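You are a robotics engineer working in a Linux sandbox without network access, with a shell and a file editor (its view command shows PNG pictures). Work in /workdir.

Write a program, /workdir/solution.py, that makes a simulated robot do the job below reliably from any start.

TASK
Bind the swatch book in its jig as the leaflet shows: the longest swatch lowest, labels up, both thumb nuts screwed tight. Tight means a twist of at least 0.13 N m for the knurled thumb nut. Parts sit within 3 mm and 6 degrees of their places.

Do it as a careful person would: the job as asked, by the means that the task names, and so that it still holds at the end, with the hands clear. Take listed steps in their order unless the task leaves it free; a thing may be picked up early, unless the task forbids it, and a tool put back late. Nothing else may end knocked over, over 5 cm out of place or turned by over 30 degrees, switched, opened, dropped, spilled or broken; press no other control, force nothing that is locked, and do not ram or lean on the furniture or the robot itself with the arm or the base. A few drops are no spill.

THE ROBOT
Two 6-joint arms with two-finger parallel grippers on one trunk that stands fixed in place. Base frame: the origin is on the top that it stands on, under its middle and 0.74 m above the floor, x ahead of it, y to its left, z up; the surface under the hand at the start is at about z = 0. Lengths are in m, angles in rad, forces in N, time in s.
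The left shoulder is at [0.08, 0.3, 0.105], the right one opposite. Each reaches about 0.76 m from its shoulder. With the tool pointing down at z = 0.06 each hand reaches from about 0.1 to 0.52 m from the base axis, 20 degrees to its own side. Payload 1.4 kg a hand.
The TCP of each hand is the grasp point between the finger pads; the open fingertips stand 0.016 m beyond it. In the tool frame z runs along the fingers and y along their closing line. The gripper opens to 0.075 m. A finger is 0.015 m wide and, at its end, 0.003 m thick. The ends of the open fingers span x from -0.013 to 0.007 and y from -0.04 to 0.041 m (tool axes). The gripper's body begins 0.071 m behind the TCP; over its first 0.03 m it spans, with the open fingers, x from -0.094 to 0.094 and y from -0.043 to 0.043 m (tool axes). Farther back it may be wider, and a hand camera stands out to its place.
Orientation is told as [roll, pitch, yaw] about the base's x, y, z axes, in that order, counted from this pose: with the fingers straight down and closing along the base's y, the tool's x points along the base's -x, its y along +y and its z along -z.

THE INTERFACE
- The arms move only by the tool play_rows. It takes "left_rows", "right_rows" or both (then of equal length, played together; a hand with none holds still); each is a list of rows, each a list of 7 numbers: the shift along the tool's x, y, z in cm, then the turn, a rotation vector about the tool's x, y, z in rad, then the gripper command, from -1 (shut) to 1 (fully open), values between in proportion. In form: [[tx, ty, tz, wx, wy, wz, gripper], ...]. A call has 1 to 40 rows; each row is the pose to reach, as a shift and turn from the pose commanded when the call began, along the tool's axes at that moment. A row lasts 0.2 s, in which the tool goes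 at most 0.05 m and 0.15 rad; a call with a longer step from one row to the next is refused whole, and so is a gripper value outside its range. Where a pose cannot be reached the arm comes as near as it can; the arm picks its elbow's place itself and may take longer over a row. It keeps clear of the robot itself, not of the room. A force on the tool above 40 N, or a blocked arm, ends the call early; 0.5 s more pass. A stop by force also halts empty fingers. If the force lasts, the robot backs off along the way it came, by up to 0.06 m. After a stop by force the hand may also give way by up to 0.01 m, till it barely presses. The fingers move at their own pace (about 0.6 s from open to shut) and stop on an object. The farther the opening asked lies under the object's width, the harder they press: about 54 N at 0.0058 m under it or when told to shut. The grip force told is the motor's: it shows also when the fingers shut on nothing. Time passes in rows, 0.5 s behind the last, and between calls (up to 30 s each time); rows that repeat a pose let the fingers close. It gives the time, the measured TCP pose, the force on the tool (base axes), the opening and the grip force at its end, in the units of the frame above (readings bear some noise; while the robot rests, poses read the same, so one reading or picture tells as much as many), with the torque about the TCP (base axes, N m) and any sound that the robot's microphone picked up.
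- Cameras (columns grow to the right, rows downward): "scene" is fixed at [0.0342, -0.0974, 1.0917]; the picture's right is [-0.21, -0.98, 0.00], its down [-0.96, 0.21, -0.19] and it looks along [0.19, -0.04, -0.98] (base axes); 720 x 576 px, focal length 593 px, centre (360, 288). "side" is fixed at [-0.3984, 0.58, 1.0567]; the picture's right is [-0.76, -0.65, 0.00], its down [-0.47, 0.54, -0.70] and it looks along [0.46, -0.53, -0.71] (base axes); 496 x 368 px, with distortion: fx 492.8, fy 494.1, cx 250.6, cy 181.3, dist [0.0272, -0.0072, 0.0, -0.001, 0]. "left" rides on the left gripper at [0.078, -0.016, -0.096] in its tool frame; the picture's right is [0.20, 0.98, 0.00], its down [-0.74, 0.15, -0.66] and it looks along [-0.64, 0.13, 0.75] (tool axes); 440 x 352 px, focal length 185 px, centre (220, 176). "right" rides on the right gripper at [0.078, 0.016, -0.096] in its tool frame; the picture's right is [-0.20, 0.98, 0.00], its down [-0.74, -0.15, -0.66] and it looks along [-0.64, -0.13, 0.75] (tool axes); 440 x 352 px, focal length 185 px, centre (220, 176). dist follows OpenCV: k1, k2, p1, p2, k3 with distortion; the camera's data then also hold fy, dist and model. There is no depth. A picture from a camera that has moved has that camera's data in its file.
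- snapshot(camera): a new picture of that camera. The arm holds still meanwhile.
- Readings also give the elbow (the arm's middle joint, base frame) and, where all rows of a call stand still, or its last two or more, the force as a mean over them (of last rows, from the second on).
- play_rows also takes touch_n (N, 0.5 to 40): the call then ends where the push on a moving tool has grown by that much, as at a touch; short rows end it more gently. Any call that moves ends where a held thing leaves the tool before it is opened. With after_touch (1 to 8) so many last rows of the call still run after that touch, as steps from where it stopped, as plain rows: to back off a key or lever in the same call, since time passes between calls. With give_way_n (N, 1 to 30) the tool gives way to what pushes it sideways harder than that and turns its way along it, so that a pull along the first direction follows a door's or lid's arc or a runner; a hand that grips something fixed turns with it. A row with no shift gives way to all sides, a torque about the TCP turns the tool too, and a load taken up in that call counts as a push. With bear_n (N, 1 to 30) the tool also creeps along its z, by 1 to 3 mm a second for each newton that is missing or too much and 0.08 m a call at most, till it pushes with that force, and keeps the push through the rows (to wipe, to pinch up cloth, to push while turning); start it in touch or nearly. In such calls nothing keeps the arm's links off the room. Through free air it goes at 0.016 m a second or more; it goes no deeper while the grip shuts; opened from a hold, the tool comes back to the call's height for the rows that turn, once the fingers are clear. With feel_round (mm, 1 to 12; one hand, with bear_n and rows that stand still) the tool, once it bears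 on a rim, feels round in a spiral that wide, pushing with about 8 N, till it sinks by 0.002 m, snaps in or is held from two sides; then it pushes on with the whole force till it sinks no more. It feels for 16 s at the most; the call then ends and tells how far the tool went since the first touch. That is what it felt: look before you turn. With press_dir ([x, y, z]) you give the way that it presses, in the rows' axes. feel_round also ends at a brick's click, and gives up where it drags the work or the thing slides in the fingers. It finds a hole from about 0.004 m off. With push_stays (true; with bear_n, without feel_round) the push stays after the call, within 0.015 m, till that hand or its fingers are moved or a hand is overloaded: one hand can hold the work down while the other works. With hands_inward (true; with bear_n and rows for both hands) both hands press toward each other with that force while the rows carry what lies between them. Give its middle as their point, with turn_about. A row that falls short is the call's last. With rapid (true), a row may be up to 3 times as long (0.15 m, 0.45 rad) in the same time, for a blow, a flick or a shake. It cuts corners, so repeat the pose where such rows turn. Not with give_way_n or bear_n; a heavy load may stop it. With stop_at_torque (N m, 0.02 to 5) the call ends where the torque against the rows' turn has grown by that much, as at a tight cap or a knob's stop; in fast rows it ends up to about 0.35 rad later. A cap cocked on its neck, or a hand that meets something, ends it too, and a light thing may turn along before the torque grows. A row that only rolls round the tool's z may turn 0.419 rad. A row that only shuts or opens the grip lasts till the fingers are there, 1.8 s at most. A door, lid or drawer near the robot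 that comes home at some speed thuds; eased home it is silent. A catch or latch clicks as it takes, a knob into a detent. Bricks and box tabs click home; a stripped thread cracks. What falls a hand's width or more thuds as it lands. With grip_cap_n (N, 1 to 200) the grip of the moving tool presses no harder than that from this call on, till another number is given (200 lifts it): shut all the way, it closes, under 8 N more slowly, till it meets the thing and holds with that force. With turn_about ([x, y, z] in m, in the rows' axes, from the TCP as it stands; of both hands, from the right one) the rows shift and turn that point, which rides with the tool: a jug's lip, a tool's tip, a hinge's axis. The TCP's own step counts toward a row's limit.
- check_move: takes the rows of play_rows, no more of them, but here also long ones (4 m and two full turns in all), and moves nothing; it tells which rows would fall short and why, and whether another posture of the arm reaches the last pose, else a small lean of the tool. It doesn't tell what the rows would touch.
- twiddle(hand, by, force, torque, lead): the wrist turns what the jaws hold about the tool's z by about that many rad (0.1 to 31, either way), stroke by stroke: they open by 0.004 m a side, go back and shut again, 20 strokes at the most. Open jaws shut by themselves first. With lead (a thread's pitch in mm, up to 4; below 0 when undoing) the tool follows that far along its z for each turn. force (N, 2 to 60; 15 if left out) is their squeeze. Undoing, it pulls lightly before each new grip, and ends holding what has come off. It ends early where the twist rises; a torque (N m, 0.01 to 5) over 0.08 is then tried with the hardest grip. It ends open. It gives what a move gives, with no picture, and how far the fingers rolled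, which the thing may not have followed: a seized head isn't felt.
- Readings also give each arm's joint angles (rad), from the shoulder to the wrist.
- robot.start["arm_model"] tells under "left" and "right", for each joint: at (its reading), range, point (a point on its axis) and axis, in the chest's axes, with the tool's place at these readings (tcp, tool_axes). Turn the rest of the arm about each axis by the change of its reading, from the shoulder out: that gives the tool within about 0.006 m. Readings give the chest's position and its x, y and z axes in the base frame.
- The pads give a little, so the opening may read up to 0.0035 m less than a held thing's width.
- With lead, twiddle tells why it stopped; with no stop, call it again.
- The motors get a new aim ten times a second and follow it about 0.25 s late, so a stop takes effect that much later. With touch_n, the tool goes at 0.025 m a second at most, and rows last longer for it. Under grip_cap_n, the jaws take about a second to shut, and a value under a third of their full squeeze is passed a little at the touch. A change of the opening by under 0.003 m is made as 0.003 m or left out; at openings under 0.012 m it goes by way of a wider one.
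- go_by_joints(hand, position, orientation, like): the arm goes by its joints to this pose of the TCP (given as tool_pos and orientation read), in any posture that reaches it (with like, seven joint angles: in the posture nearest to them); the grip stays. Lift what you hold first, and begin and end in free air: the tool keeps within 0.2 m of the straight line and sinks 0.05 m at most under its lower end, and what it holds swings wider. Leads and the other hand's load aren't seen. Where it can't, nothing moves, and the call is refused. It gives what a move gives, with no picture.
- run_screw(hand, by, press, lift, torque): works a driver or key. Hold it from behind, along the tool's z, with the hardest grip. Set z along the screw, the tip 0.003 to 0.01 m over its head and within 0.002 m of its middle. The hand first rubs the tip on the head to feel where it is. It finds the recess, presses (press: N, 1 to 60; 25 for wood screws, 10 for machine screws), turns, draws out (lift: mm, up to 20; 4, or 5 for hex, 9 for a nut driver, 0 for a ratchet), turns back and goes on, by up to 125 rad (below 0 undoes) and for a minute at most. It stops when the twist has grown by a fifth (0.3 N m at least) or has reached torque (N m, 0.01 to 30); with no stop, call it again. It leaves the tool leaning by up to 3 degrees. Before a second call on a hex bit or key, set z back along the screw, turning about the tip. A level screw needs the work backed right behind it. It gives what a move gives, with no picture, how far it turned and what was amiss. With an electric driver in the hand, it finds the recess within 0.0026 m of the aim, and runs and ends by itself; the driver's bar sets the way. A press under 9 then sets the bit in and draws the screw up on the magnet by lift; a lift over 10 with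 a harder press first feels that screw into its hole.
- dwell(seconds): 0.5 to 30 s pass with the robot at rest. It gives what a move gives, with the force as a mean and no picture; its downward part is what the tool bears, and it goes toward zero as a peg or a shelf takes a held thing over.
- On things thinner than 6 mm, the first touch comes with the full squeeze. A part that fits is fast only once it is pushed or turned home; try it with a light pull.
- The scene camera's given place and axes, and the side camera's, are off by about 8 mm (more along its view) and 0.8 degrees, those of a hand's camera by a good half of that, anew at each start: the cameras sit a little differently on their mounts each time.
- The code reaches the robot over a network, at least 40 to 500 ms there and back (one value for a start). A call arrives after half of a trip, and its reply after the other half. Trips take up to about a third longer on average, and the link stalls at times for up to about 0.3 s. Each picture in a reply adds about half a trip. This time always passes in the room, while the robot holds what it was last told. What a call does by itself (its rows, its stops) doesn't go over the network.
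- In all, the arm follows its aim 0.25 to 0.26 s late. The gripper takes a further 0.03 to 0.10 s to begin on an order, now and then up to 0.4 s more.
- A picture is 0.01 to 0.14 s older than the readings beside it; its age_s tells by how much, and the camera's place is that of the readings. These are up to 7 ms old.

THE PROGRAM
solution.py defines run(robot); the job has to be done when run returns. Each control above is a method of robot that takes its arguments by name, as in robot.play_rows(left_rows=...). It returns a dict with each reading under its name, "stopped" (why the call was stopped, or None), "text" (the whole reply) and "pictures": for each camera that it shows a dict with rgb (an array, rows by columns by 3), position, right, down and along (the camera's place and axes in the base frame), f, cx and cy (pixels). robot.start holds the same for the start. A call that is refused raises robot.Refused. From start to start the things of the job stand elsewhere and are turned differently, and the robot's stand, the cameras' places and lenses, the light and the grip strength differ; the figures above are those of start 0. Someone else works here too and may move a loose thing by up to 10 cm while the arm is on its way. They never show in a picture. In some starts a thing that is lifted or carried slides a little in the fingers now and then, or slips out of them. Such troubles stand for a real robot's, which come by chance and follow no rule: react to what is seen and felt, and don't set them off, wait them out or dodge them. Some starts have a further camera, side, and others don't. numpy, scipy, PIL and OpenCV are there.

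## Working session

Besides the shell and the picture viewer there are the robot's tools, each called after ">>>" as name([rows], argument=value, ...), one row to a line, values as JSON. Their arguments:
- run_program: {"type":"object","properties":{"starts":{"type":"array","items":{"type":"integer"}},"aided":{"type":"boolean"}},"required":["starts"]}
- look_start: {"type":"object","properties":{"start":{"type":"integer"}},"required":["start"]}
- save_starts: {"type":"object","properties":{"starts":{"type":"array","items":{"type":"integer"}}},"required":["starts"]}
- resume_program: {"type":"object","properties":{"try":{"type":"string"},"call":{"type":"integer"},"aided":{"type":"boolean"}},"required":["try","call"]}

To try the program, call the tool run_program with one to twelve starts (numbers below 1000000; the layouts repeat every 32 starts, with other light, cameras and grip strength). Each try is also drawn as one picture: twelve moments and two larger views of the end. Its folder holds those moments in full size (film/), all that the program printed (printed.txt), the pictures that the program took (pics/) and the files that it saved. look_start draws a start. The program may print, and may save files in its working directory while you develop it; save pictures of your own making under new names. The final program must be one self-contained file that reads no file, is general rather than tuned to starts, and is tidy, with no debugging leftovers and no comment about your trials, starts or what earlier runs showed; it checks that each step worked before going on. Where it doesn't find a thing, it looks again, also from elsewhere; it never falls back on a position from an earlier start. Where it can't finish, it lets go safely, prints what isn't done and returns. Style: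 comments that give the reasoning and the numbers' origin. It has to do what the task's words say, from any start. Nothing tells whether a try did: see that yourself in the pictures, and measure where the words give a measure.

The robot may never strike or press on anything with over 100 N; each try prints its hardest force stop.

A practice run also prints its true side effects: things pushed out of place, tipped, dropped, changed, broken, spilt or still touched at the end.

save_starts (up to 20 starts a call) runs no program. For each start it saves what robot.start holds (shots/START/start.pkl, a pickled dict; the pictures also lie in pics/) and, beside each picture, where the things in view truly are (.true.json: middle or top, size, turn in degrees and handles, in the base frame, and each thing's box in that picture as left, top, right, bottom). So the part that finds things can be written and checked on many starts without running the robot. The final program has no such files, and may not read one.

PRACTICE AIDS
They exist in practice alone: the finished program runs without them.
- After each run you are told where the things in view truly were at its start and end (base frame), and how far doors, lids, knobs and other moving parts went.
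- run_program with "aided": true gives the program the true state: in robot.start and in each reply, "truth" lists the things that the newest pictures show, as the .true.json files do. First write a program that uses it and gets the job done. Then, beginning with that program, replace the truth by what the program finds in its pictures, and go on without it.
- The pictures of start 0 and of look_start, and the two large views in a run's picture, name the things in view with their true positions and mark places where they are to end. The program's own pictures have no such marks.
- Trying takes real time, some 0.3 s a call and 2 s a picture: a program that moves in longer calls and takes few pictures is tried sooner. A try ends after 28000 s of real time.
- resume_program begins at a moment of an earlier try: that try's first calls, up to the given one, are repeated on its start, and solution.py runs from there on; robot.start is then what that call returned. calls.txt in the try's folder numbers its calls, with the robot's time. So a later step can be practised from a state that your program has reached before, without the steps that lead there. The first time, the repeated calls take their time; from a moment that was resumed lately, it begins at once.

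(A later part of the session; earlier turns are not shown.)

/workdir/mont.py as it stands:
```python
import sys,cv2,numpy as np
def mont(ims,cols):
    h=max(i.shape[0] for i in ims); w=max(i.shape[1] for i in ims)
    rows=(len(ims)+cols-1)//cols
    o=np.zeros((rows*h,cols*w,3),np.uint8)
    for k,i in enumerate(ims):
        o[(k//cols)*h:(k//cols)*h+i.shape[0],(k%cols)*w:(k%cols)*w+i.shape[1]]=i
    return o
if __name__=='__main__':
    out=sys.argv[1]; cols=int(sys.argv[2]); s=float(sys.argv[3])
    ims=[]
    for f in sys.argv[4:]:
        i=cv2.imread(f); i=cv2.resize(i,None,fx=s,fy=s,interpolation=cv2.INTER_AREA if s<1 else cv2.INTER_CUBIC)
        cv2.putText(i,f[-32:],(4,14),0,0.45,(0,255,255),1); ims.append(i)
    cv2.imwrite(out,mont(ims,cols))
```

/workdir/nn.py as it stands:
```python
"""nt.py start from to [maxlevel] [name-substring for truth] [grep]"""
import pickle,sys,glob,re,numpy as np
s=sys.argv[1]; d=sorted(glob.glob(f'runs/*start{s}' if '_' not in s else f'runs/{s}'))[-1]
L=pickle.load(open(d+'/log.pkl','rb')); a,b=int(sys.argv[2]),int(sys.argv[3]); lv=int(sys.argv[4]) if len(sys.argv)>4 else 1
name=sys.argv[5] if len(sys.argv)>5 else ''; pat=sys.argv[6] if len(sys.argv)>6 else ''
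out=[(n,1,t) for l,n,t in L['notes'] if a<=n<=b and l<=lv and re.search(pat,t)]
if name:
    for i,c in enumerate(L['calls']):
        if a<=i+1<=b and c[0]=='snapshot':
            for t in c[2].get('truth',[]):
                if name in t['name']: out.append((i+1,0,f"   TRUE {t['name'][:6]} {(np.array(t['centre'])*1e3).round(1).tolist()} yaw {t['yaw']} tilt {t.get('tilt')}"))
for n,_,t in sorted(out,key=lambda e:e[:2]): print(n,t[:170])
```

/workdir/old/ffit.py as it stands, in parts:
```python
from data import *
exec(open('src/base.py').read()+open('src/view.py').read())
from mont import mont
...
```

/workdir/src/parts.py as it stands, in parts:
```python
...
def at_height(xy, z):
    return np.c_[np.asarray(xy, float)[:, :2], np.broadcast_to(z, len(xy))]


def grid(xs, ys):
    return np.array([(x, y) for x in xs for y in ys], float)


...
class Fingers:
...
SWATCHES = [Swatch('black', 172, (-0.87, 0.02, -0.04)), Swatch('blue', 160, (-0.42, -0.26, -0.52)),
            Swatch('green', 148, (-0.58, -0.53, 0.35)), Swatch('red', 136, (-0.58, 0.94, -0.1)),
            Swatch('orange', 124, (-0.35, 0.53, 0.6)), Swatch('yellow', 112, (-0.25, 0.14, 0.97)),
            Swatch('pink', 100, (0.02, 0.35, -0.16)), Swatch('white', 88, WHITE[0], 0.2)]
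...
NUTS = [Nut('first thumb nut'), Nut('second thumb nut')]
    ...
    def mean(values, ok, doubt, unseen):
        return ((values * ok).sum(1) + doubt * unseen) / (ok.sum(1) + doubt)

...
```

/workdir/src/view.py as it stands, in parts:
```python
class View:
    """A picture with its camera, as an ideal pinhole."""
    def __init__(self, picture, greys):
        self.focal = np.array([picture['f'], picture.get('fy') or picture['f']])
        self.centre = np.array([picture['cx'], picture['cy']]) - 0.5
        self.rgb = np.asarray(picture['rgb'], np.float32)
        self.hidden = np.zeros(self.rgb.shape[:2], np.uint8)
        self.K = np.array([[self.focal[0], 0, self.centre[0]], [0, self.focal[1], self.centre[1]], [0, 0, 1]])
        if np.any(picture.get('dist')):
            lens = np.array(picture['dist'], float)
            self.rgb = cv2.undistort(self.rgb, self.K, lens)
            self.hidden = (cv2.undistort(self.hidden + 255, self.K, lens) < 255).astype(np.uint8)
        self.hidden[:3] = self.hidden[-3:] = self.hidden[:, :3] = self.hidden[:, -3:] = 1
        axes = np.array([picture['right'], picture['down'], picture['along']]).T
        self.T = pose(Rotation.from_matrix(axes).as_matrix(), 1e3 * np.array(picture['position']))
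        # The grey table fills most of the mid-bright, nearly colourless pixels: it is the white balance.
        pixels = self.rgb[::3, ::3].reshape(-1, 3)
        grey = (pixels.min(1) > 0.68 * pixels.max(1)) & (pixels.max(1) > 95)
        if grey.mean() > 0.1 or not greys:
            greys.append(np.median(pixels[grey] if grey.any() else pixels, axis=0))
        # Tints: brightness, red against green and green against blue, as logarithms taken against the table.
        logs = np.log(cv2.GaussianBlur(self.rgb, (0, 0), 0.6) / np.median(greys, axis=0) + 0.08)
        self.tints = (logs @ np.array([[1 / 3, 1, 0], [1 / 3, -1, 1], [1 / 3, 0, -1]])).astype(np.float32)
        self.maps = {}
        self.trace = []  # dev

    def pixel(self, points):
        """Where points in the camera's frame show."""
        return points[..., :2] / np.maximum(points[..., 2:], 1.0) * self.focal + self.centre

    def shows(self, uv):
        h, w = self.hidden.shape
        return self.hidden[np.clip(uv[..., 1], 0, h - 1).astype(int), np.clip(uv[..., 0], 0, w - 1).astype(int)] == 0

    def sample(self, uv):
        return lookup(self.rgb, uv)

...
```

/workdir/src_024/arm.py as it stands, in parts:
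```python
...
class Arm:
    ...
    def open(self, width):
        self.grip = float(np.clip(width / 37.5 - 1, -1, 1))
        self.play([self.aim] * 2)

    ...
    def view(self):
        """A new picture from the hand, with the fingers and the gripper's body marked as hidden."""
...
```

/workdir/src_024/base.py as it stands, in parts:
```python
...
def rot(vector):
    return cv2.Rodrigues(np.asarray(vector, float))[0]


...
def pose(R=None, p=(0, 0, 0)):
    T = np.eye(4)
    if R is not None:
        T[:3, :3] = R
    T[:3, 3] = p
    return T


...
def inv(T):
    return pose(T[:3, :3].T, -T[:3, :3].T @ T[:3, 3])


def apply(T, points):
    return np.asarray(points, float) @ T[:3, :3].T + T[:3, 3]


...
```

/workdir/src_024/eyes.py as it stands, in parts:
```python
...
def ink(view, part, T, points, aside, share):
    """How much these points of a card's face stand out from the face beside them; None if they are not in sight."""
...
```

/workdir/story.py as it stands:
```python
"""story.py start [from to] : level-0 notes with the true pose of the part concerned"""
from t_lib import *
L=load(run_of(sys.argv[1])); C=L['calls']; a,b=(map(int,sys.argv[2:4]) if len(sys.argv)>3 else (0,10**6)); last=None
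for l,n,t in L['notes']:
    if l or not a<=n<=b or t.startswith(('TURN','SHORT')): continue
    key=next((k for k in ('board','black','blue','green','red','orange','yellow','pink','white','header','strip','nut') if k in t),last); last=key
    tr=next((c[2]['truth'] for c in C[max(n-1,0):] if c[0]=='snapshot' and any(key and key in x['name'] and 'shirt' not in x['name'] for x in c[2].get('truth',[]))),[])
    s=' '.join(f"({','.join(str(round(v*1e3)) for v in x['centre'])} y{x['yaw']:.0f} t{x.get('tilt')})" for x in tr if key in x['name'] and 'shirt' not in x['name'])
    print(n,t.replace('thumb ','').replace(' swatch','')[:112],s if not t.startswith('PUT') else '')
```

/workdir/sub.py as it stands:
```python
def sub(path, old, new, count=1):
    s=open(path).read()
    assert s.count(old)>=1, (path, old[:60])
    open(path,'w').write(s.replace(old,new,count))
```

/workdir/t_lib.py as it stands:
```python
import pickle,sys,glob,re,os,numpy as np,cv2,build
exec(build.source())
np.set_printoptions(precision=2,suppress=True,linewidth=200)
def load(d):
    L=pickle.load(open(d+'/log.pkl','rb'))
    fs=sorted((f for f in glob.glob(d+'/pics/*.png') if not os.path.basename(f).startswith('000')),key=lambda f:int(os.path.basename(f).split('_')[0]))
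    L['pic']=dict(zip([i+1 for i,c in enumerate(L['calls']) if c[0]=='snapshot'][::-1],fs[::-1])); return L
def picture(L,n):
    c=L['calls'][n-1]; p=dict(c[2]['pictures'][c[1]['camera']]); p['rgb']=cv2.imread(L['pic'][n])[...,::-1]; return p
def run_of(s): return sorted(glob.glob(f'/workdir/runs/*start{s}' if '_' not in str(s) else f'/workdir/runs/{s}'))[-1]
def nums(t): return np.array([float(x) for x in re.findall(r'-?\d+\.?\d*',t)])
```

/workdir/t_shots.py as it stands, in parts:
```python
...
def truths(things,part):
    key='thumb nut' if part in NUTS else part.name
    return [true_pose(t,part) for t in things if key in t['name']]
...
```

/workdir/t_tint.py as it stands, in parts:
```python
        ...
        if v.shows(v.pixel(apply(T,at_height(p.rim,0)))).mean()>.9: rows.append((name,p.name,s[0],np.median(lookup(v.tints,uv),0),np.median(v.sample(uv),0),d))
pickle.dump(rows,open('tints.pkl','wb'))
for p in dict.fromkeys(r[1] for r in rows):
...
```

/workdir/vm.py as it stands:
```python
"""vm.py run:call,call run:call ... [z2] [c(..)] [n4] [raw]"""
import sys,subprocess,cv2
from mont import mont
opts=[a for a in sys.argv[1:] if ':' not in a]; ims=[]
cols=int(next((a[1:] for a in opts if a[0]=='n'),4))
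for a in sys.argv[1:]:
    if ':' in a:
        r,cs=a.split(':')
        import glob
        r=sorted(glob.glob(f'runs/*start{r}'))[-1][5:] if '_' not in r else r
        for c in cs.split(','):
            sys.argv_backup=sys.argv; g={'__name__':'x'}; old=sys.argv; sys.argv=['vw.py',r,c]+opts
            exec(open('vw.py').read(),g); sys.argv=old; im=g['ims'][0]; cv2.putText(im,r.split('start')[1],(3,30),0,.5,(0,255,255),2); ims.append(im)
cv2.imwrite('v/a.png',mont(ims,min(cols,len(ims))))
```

```bash
cd /workdir && python - <<'E'
from t_shots import *
from mont import mont
ims=[]
for n in ('240','290','239','16','272','225'):
    st,pic,things=pickle.load(open(f'cases/{n}.pkl','rb')); g=[]; v=View(pic,g); im=v.rgb.astype(np.uint8)[...,::-1].copy(); print(n,g)
    for T in truths(things,NUTS[0]): cv2.circle(im,tuple(v.pixel(apply(inv(v.T),T[:3,3])).astype(int)),16,(0,0,255),1)
    cv2.putText(im,n,(5,25),0,.8,(0,0,255),2); ims.append(cv2.resize(im,(600,480),interpolation=cv2.INTER_AREA))
cv2.imwrite('v/a.png',mont(ims,3))
rows=pickle.load(open('tints.pkl','rb'))
print([(r[0][-3:],round(r[2],2),r[3].round(2).tolist()) for r in sorted((r for r in rows if 'nut' in r[1]),key=lambda r:r[2])[:18]])
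E
```

```text
240 [array([255., 231., 191.], dtype=float32)]
290 [array([205., 195., 185.], dtype=float32)]
239 [array([214., 216., 204.], dtype=float32)]
16 [array([175., 176., 167.], dtype=float32)]
272 [array([203., 193., 169.], dtype=float32)]
225 [array([197., 192., 172.], dtype=float32)]
[('290', np.float64(0.13), [0.0, 0.019999999552965164, 0.03999999910593033]), ('239', np.float64(0.15), [0.23999999463558197, 0.009999999776482582, -0.019999999552965164]), ('16', np.float64(0.21), [0.07000000029802322, 0.019999999552965164, 0.019999999552965164]), ('272', np.float64(0.21), [0.029999999329447746, 0.019999999552965164, 0.019999999552965164]), ('240', np.float64(0.24), [-0.23999999463558197, 0.2199999988079071, 0.07000000029802322]), ('24', np.float64(0.25), [0.27000001072883606, -0.019999999552965164, 0.07000000029802322]), ('114', np.float64(0.25), [0.2800000011920929, -0.019999999552965164, 0.09000000357627869]), ('t80', np.float64(0.25), [0.23000000417232513, 0.0, 0.009999999776482582]), ('25', np.float64(0.27), [-0.5699999928474426, 0.07999999821186066, 0.2199999988079071]), ('22', np.float64(0.41), [0.20000000298023224, -0.07000000029802322, 0.17000000178813934]), ('270', np.float64(0.42), [-0.5, 0.1899999976158142, 0.5099999904632568]), ('t82', np.float64(0.43), [0.23999999463558197, 0.019999999552965164, 0.17000000178813934]), ('246', np.float64(0.59), [0.2199999988079071, 0.009999999776482582, 0.23999999463558197]), ('207', np.float64(0.68), [-0.4699999988079071, 0.20999999344348907, 0.699999988079071]), ('20', np.float64(0.73), [-0.5099999904632568, 0.23000000417232513, 0.7099999785423279]), ('206', np.float64(0.73), [-0.46000000834465027, 0.20999999344348907, 0.6399999856948853]), ('t88', np.float64(0.74), [-0.550000011920929, 0.23000000417232513, 0.6899999976158142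]), ('258', np.float64(0.74), [-0.6700000166893005, 0.2199999988079071, 0.6100000143051147])]
```

View /workdir/v/a.png

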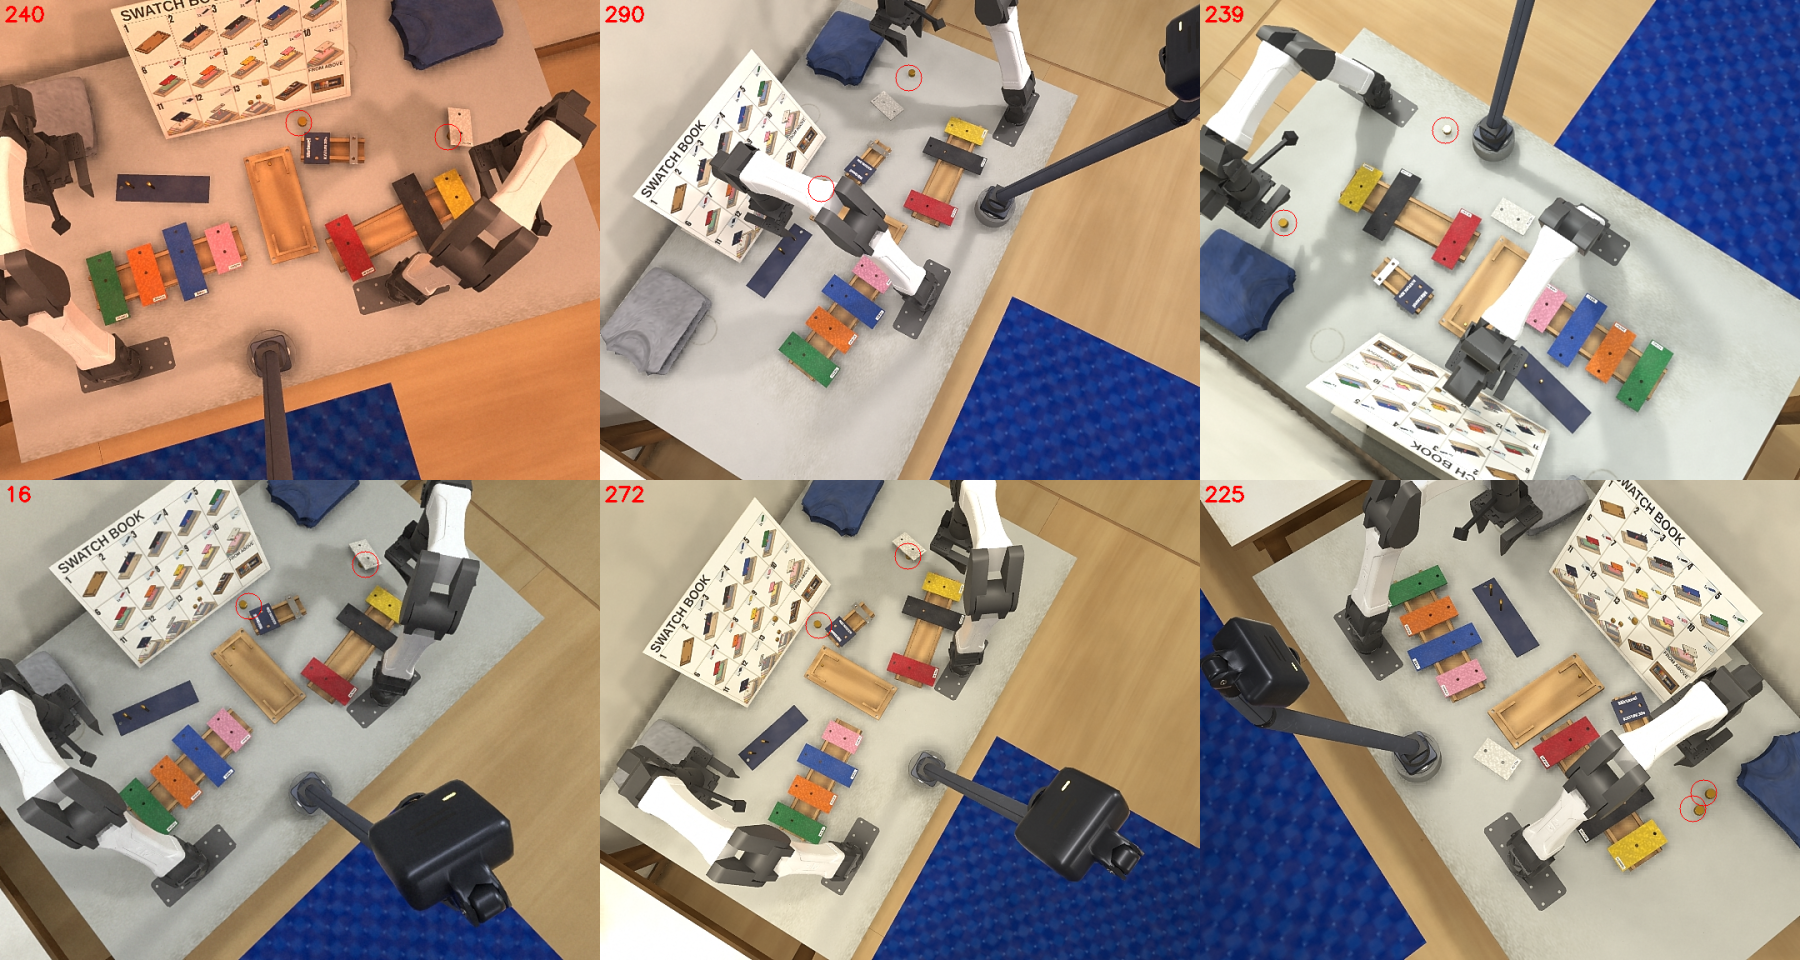

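```bash
cd /workdir && python story.py 94 160 700 | grep -E "white|TROUBLE" | cut -c1-150; python nn.py 94 0 1300 1 "" "ink"; python vm.py 94:173,175,187,193 z3 n4 "c(120,340,90,300)"
```

```text
163 TROUBLE there is no room for the fingers beside the white (308,57,11 y15 t11)
167 PICK white left cost 3.7 G 4.1 20.0 slant False tip False spot [480.0 280.0 1.57] (308,57,11 y15 t11)
175 POSTURE white Swatch 1.71 False (308,57,11 y15 t11)
175 TROUBLE the white lies another way than it seemed (308,57,11 y15 t11)
181 PICK white left cost 6.5 G 27.4 10.0 slant False tip False spot [400.0 480.0 -1.05] (308,57,11 y15 t11)
441 TROUBLE the left arm was stopped: stopped in row 19 (left hand): the held thing left the tool; the commanded pos (310,-1,28 y-90 t0)
607 PICK white left cost 2.4 G -52.5 30.0 slant False tip True spot [400.0 280.0 1.83] (393,487,2 y-150 t0)
624 TROUBLE the left arm was stopped: stopped in row 6 (left hand): the held thing left the tool; the commanded pose (310,-1,28 y-90 t0)
631 PICK white left cost 0.34 G -2.1 -10.0 flip False (397,494,2 y-150 t0)
639 TROUBLE the white is not where it was (343,487,2 y-152 t0)
645 PICK white left cost 1.01 G -2.1 -10.0 flip False (343,487,2 y-152 t0)
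675 MISS white 0.00 0.00 (333,1,66 y-90 t1)
686 PUT white [-0.03 1.02 -0.90 0.21 0.09 -0.06] 
11 scene pink swatch 0.78 [265.4 167.8 12.0] 0.06 in sight 1.00
175   ink 0.11
451   ink 0.85
464   ink 0.94
466   ink 0.90
468   ink 0.90
470   ink 0.88
548 PICK pink swatch left cost 0.34 G -2.1 -10.0 flip False
566   find pink swatch score 0.88 0.81 agree 0.86 0.86 off [0.52 -0.97 -0.79 0.83 0.53 -0.30]
568   find pink swatch score 0.87 0.80 agree 0.80 0.80 off [-0.10 -0.47 -0.08 0.07 0.01 -0.15]
570   find pink swatch score 0.77 0.69 agree 0.83 0.85 off [-0.18 -0.17 0.24 0.36 -0.06 0.02]
573   find pink swatch score 0.77 0.68 agree 0.94 0.94 off [-0.11 0.06 0.60 0.16 -0.36 0.02]
578   find pink swatch score 0.75 0.66 agree 0.96 0.96 off [-0.07 -0.00 0.04 -0.15 0.07 -0.01]
585   find pink swatch score 0.75 0.66 agree 0.94 0.94 off [0.02 0.04 -0.01 0.02 -0.03 0.08]
586 MISS pink swatch 0.00 0.00
589   find pink swatch score 0.75 0.65 agree 0.93 0.93 off [0.04 -0.03 -0.05 0.16 0.03 -0.07]
594   find pink swatch score 0.77 0.69 agree 0.88 0.88 off [-0.02 -0.05 0.01 0.06 -0.03 -0.12]
596 PUT pink swatch [0.40 0.11 -0.90 0.50 0.66 0.06]
601   find pink swatch score 0.84 0.78 agree 0.52 0.52 off [0.22 -0.22 -0.29 0.47 0.22 0.18]
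601   in place pink swatch off [0.22 -0.22 -0.29 0.47 0.22 0.18]
653   ink 0.31
655   ink 0.33
657   ink 0.29
```

View /workdir/v/a.png

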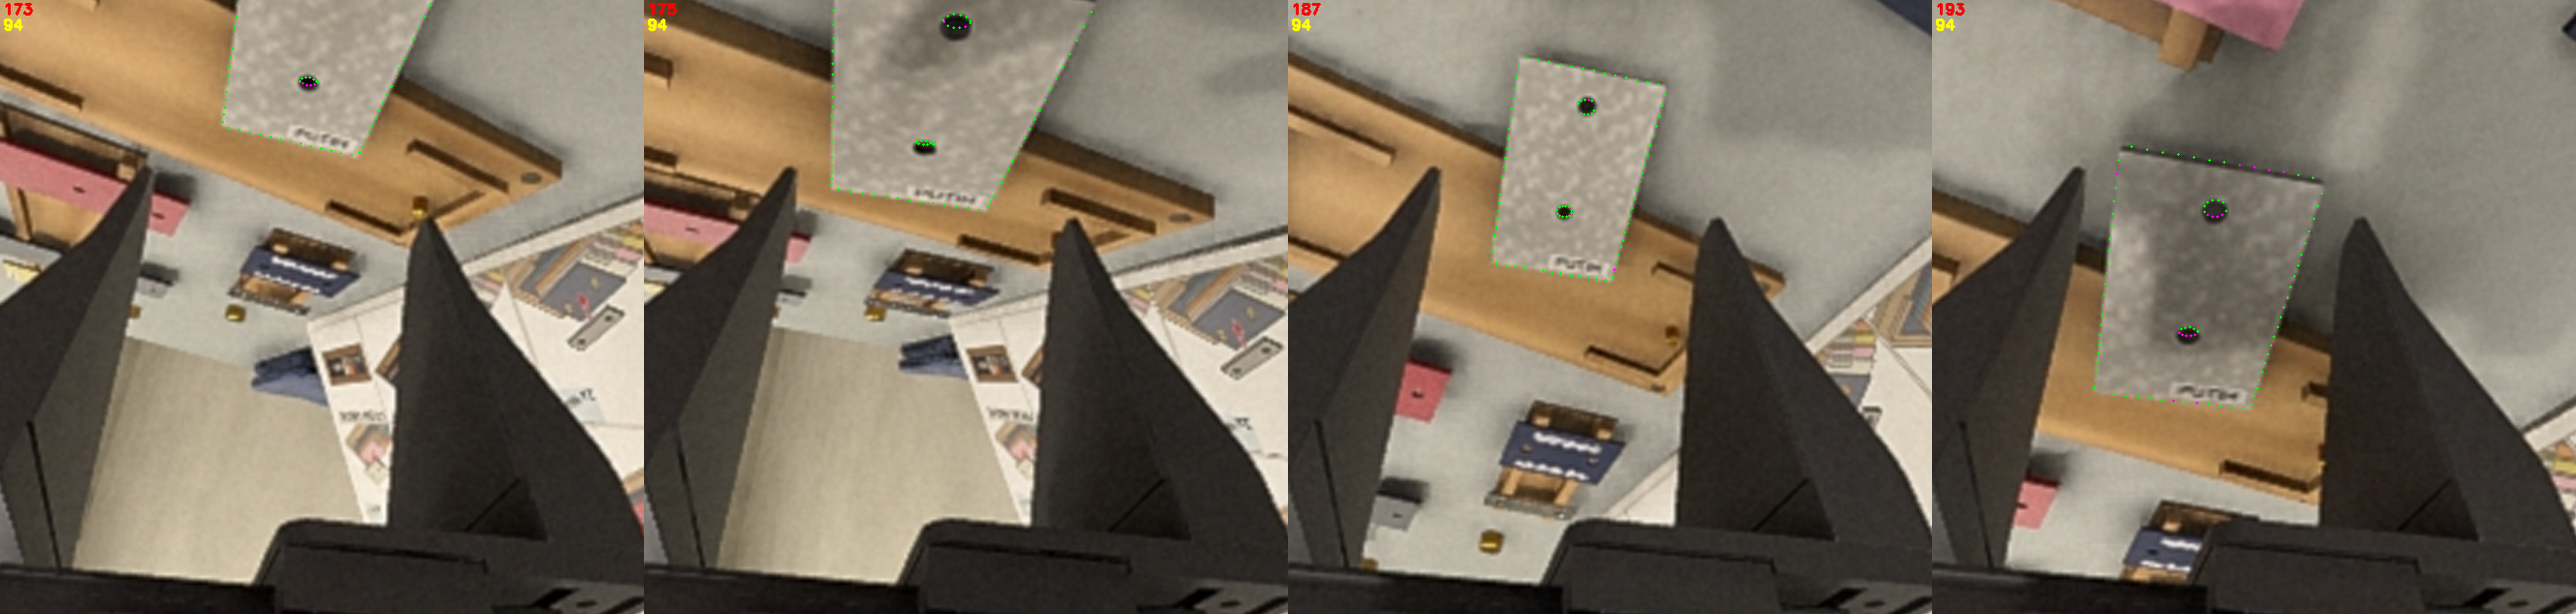

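```bash
cd /workdir && cat > t_ink.py <<'E'
from t_lib import *
W=SWATCHES[7]; out=[]
for d in sorted(glob.glob('runs/024_*')+glob.glob('runs/020_*')+glob.glob('runs/023_*')):
    L=load(d); G={}
    ns={n for l,n,t in L['notes'] if t.startswith('  find white')}
    for n,tr in L['views']:
        if n not in ns: continue
        c=[t for t in tr if t[0]=='Swatch' and abs(t[5][:,0].min()-W.x0)<3]
        if not c: continue
        t=max(c,key=lambda t:t[2].mean()); 
        if t[2].mean()<.6: continue
        v=View(picture(L,n),[]); ok,r,p=cv2.solvePnP(t[5].astype(float),t[1].astype(float),v.K,None,flags=cv2.SOLVEPNP_SQPNP); T=pose(rot(r.ravel()),p.ravel())
        k=ink(v,W,T,*W.print)
        if k is None: continue
        a,b=v.pixel(apply(T,[[W.x0+5,-10,4],[W.x0+6,-10,4]])); out.append((np.linalg.norm(a-b),T[2,3],k,d[-11:],n))
out.sort(); r=np.array([o[:3] for o in out])
for lo,hi in zip((0,.4,.5,.6,.7,.8,.9,1,1.2,1.5),(.4,.5,.6,.7,.8,.9,1,1.2,1.5,9)):
    m=(r[:,0]>=lo)&(r[:,0]<hi)
    if m.any(): print(lo,hi,m.sum(),np.sort(r[m,2])[:7],np.median(r[m,2]).round(2),'z',r[m,1].min().round(),r[m,1].max().round())
print([o for o in out if o[3].startswith('023')][:6])
E
python t_ink.py
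```

```text
0.5 0.6 1 [0.11] 0.11 z 142.0 142.0
0.6 0.7 6 [0.15 0.17 0.18 0.18 0.22 0.22] 0.18 z 92.0 216.0
0.7 0.8 14 [0.16 0.17 0.18 0.18 0.18 0.19 0.19] 0.2 z 100.0 219.0
0.8 0.9 10 [0.18 0.25 0.25 0.26 0.27 0.28 0.3 ] 0.28 z 123.0 198.0
0.9 1 13 [0.06 0.18 0.21 0.21 0.22 0.23 0.23] 0.23 z 123.0 198.0
1 1.2 20 [0.08 0.12 0.15 0.16 0.17 0.17 0.2 ] 0.27 z 113.0 227.0
1.2 1.5 60 [0.08 0.11 0.12 0.13 0.17 0.17 0.17] 0.31 z 111.0 202.0
1.5 9 182 [0.07 0.19 0.21 0.21 0.23 0.23 0.23] 0.35 z 124.0 185.0
[(np.float64(0.9498244609613375), np.float64(189.72712346424882), np.float32(0.06452717), '023_start83', 57), (np.float64(1.14745747009769), np.float64(192.17136072732208), np.float32(0.121304184), '023_start83', 10), (np.float64(1.1816507482551766), np.float64(149.8636403796514), np.float32(0.07944381), '023_start83', 59), (np.float64(1.3448902361954889), np.float64(131.3508598129862), np.float32(0.111228004), '023_start83', 61), (np.float64(1.4037014418521216), np.float64(185.47586914060105), np.float32(0.19184306), '023_start83', 90), (np.float64(1.4055517092155003), np.float64(126.52452575324477), np.float32(0.13369799), '023_start83', 65)]
```

```bash
cd /workdir && python - <<'E'
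from sub import sub
sub('src/view.py','''        # The grey table fills most of the mid-bright, nearly colourless pixels: it is the white balance.
        pixels = self.rgb[::3, ::3].reshape(-1, 3)
        grey = (pixels.min(1) > 0.68 * pixels.max(1)) & (pixels.max(1) > 95)
        if grey.mean() > 0.1 or not greys:
            greys.append(np.median(pixels[grey] if grey.any() else pixels, axis=0))
''','''        # The grey table is the white balance. It fills most of the pixels that are about as bright and as tinted as
        # it was in this camera's earlier pictures.
        greys += [] if greys else [self.table_colour()]
        pixels = self.rgb[::3, ::3].reshape(-1, 3)
        shares = pixels / np.median(greys, axis=0)
        grey = (shares.min(1) > 0.75 * shares.max(1)) & (shares.max(1) > 0.55)
        if grey.mean() > 0.1:
            greys.append(np.median(pixels[grey], axis=0))
''')
sub('src/view.py','''    def pixel(self, points):''','''    def table_colour(self):
        """The commonest hue among the brighter half of the places where the table should show."""
        uv = self.pixel(apply(inv(self.T), at_height(grid(range(100, 600, 8), range(-560, 561, 8)), 0)))
        pixels = self.sample(uv[self.shows(uv)]) + 1
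        pixels = pixels[pixels.sum(1) >= 0.6 * np.percentile(pixels.sum(1), 80)]
        hues = np.diff(np.log(pixels), axis=1)
        alike = np.abs(hues[::len(hues) // 200 + 1, None] - hues).max(2) < 0.04
        return np.median(pixels[alike[alike.sum(1).argmax()]], axis=0)

    def pixel(self, points):''')
E
cat > t_wb.py <<'E'
from t_lib import *
res=[]
for d in sorted(glob.glob('shots/*')):
    st=pickle.load(open(d+'/start.pkl','rb'))
    for cam in ('scene','left','right'):
        g=[]; v=View(st['pictures'][cam],g); px=v.rgb[::3,::3].reshape(-1,3); grey=(px.min(1)>.68*px.max(1))&(px.max(1)>95); old=np.median(px[grey],0) if grey.any() else px[0]
        res.append((np.abs(np.diff(np.log(np.median(g,0)/old))).max(),np.log(np.median(g,0).sum()/old.sum()),d[6:],cam,g[0],g[-1],old))
for r in sorted(res,key=lambda r:-r[0])[:7]: print(f'{r[0]:.2f} {r[1]:.2f}',*r[2:])
print()
for r in sorted(res,key=lambda r:-abs(r[1]))[:7]: print(f'{r[0]:.2f} {r[1]:.2f}',*r[2:])
print(np.percentile([r[1] for r in res if r[3]=='scene'],[5,50,95]),np.percentile([r[1] for r in res if r[3]!='scene'],[5,50,95]),np.percentile([r[5].max() for r in res],[0,1,5,50,95]))
print('casts',sorted((round(float(r[5].min()/r[5].max()),2),r[2],r[3]) for r in res)[:10])
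E
python t_wb.py
```

```text
0.21 -0.30 240 scene [216.31 159.56 126.2 ] [218. 160. 126.] [255. 231. 191.]
0.06 0.01 18 scene [163.09 179.1  182.94] [168. 183. 184.] [171. 177. 178.]
0.02 0.01 22 left [254.58 249.74 234.92] [254. 254. 236.] [254. 252. 230.]
0.02 -0.02 267 right [148.   143.75 127.07] [154. 148. 127.] [155. 149. 127.]
0.02 0.02 269 left [205.08 204.   195.81] [207. 203. 191.] [205. 201. 187.]
0.02 -0.01 231 right [166.95 175.88 171.38] [174. 181. 169.] [174. 181. 169.]
0.02 0.01 7 right [154.51 147.83 136.03] [157. 146. 129.] [157. 146. 129.]

0.21 -0.30 240 scene [216.31 159.56 126.2 ] [218. 160. 126.] [255. 231. 191.]
0.02 -0.04 210 scene [163.71 155.27 142.04] [181. 169. 151.] [181. 170. 151.]
0.01 0.04 206 left [157.03 157.91 143.47] [146. 145. 134.] [145. 145. 134.]
0.01 0.04 270 left [163.28 159.69 149.48] [154. 148. 138.] [153. 147. 138.]
0.01 -0.04 264 scene [167.28 159.16 142.  ] [182. 171. 151.] [183. 172. 151.]
0.00 0.04 238 left [166.41 161.98 148.99] [158. 152. 141.] [156. 151. 140.]
0.01 -0.03 271 right [150.78 159.81 150.84] [163. 171. 158.] [163. 171. 158.]
[-0.02 -0.    0.02] [-0.02 -0.    0.02] [110.  135.9 152.  182.5 214. ]
casts [(0.58, '240', 'scene'), (0.69, '236', 'right'), (0.75, '267', 'left'), (0.75, '294', 'scene'), (0.77, '215', 'left'), (0.78, '222', 'left'), (0.78, '258', 'right'), (0.78, '264', 'right'), (0.78, '294', 'right'), (0.79, '215', 'right')]
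```

```bash
cd /workdir && cat >> t_wb.py <<'E'
from mont import mont
pick=sorted(res,key=lambda r:-r[5].max())[:5]+sorted(res,key=lambda r:r[5].max())[:4]+[r for r in res if r[2:4] in (('236','right'),('240','left'),('267','left'))]
ims=[]
for r in pick:
    im=cv2.resize(cv2.imread(f'shots/{r[2]}/pics/000_{r[3]}.png'),(440,352)); cv2.putText(im,r[2]+' '+r[3],(5,20),0,.7,(0,0,255),2); ims.append(im)
cv2.imwrite('v/a.png',mont(ims,4))
E
python t_wb.py >/dev/null
```

```text
(no output)
```

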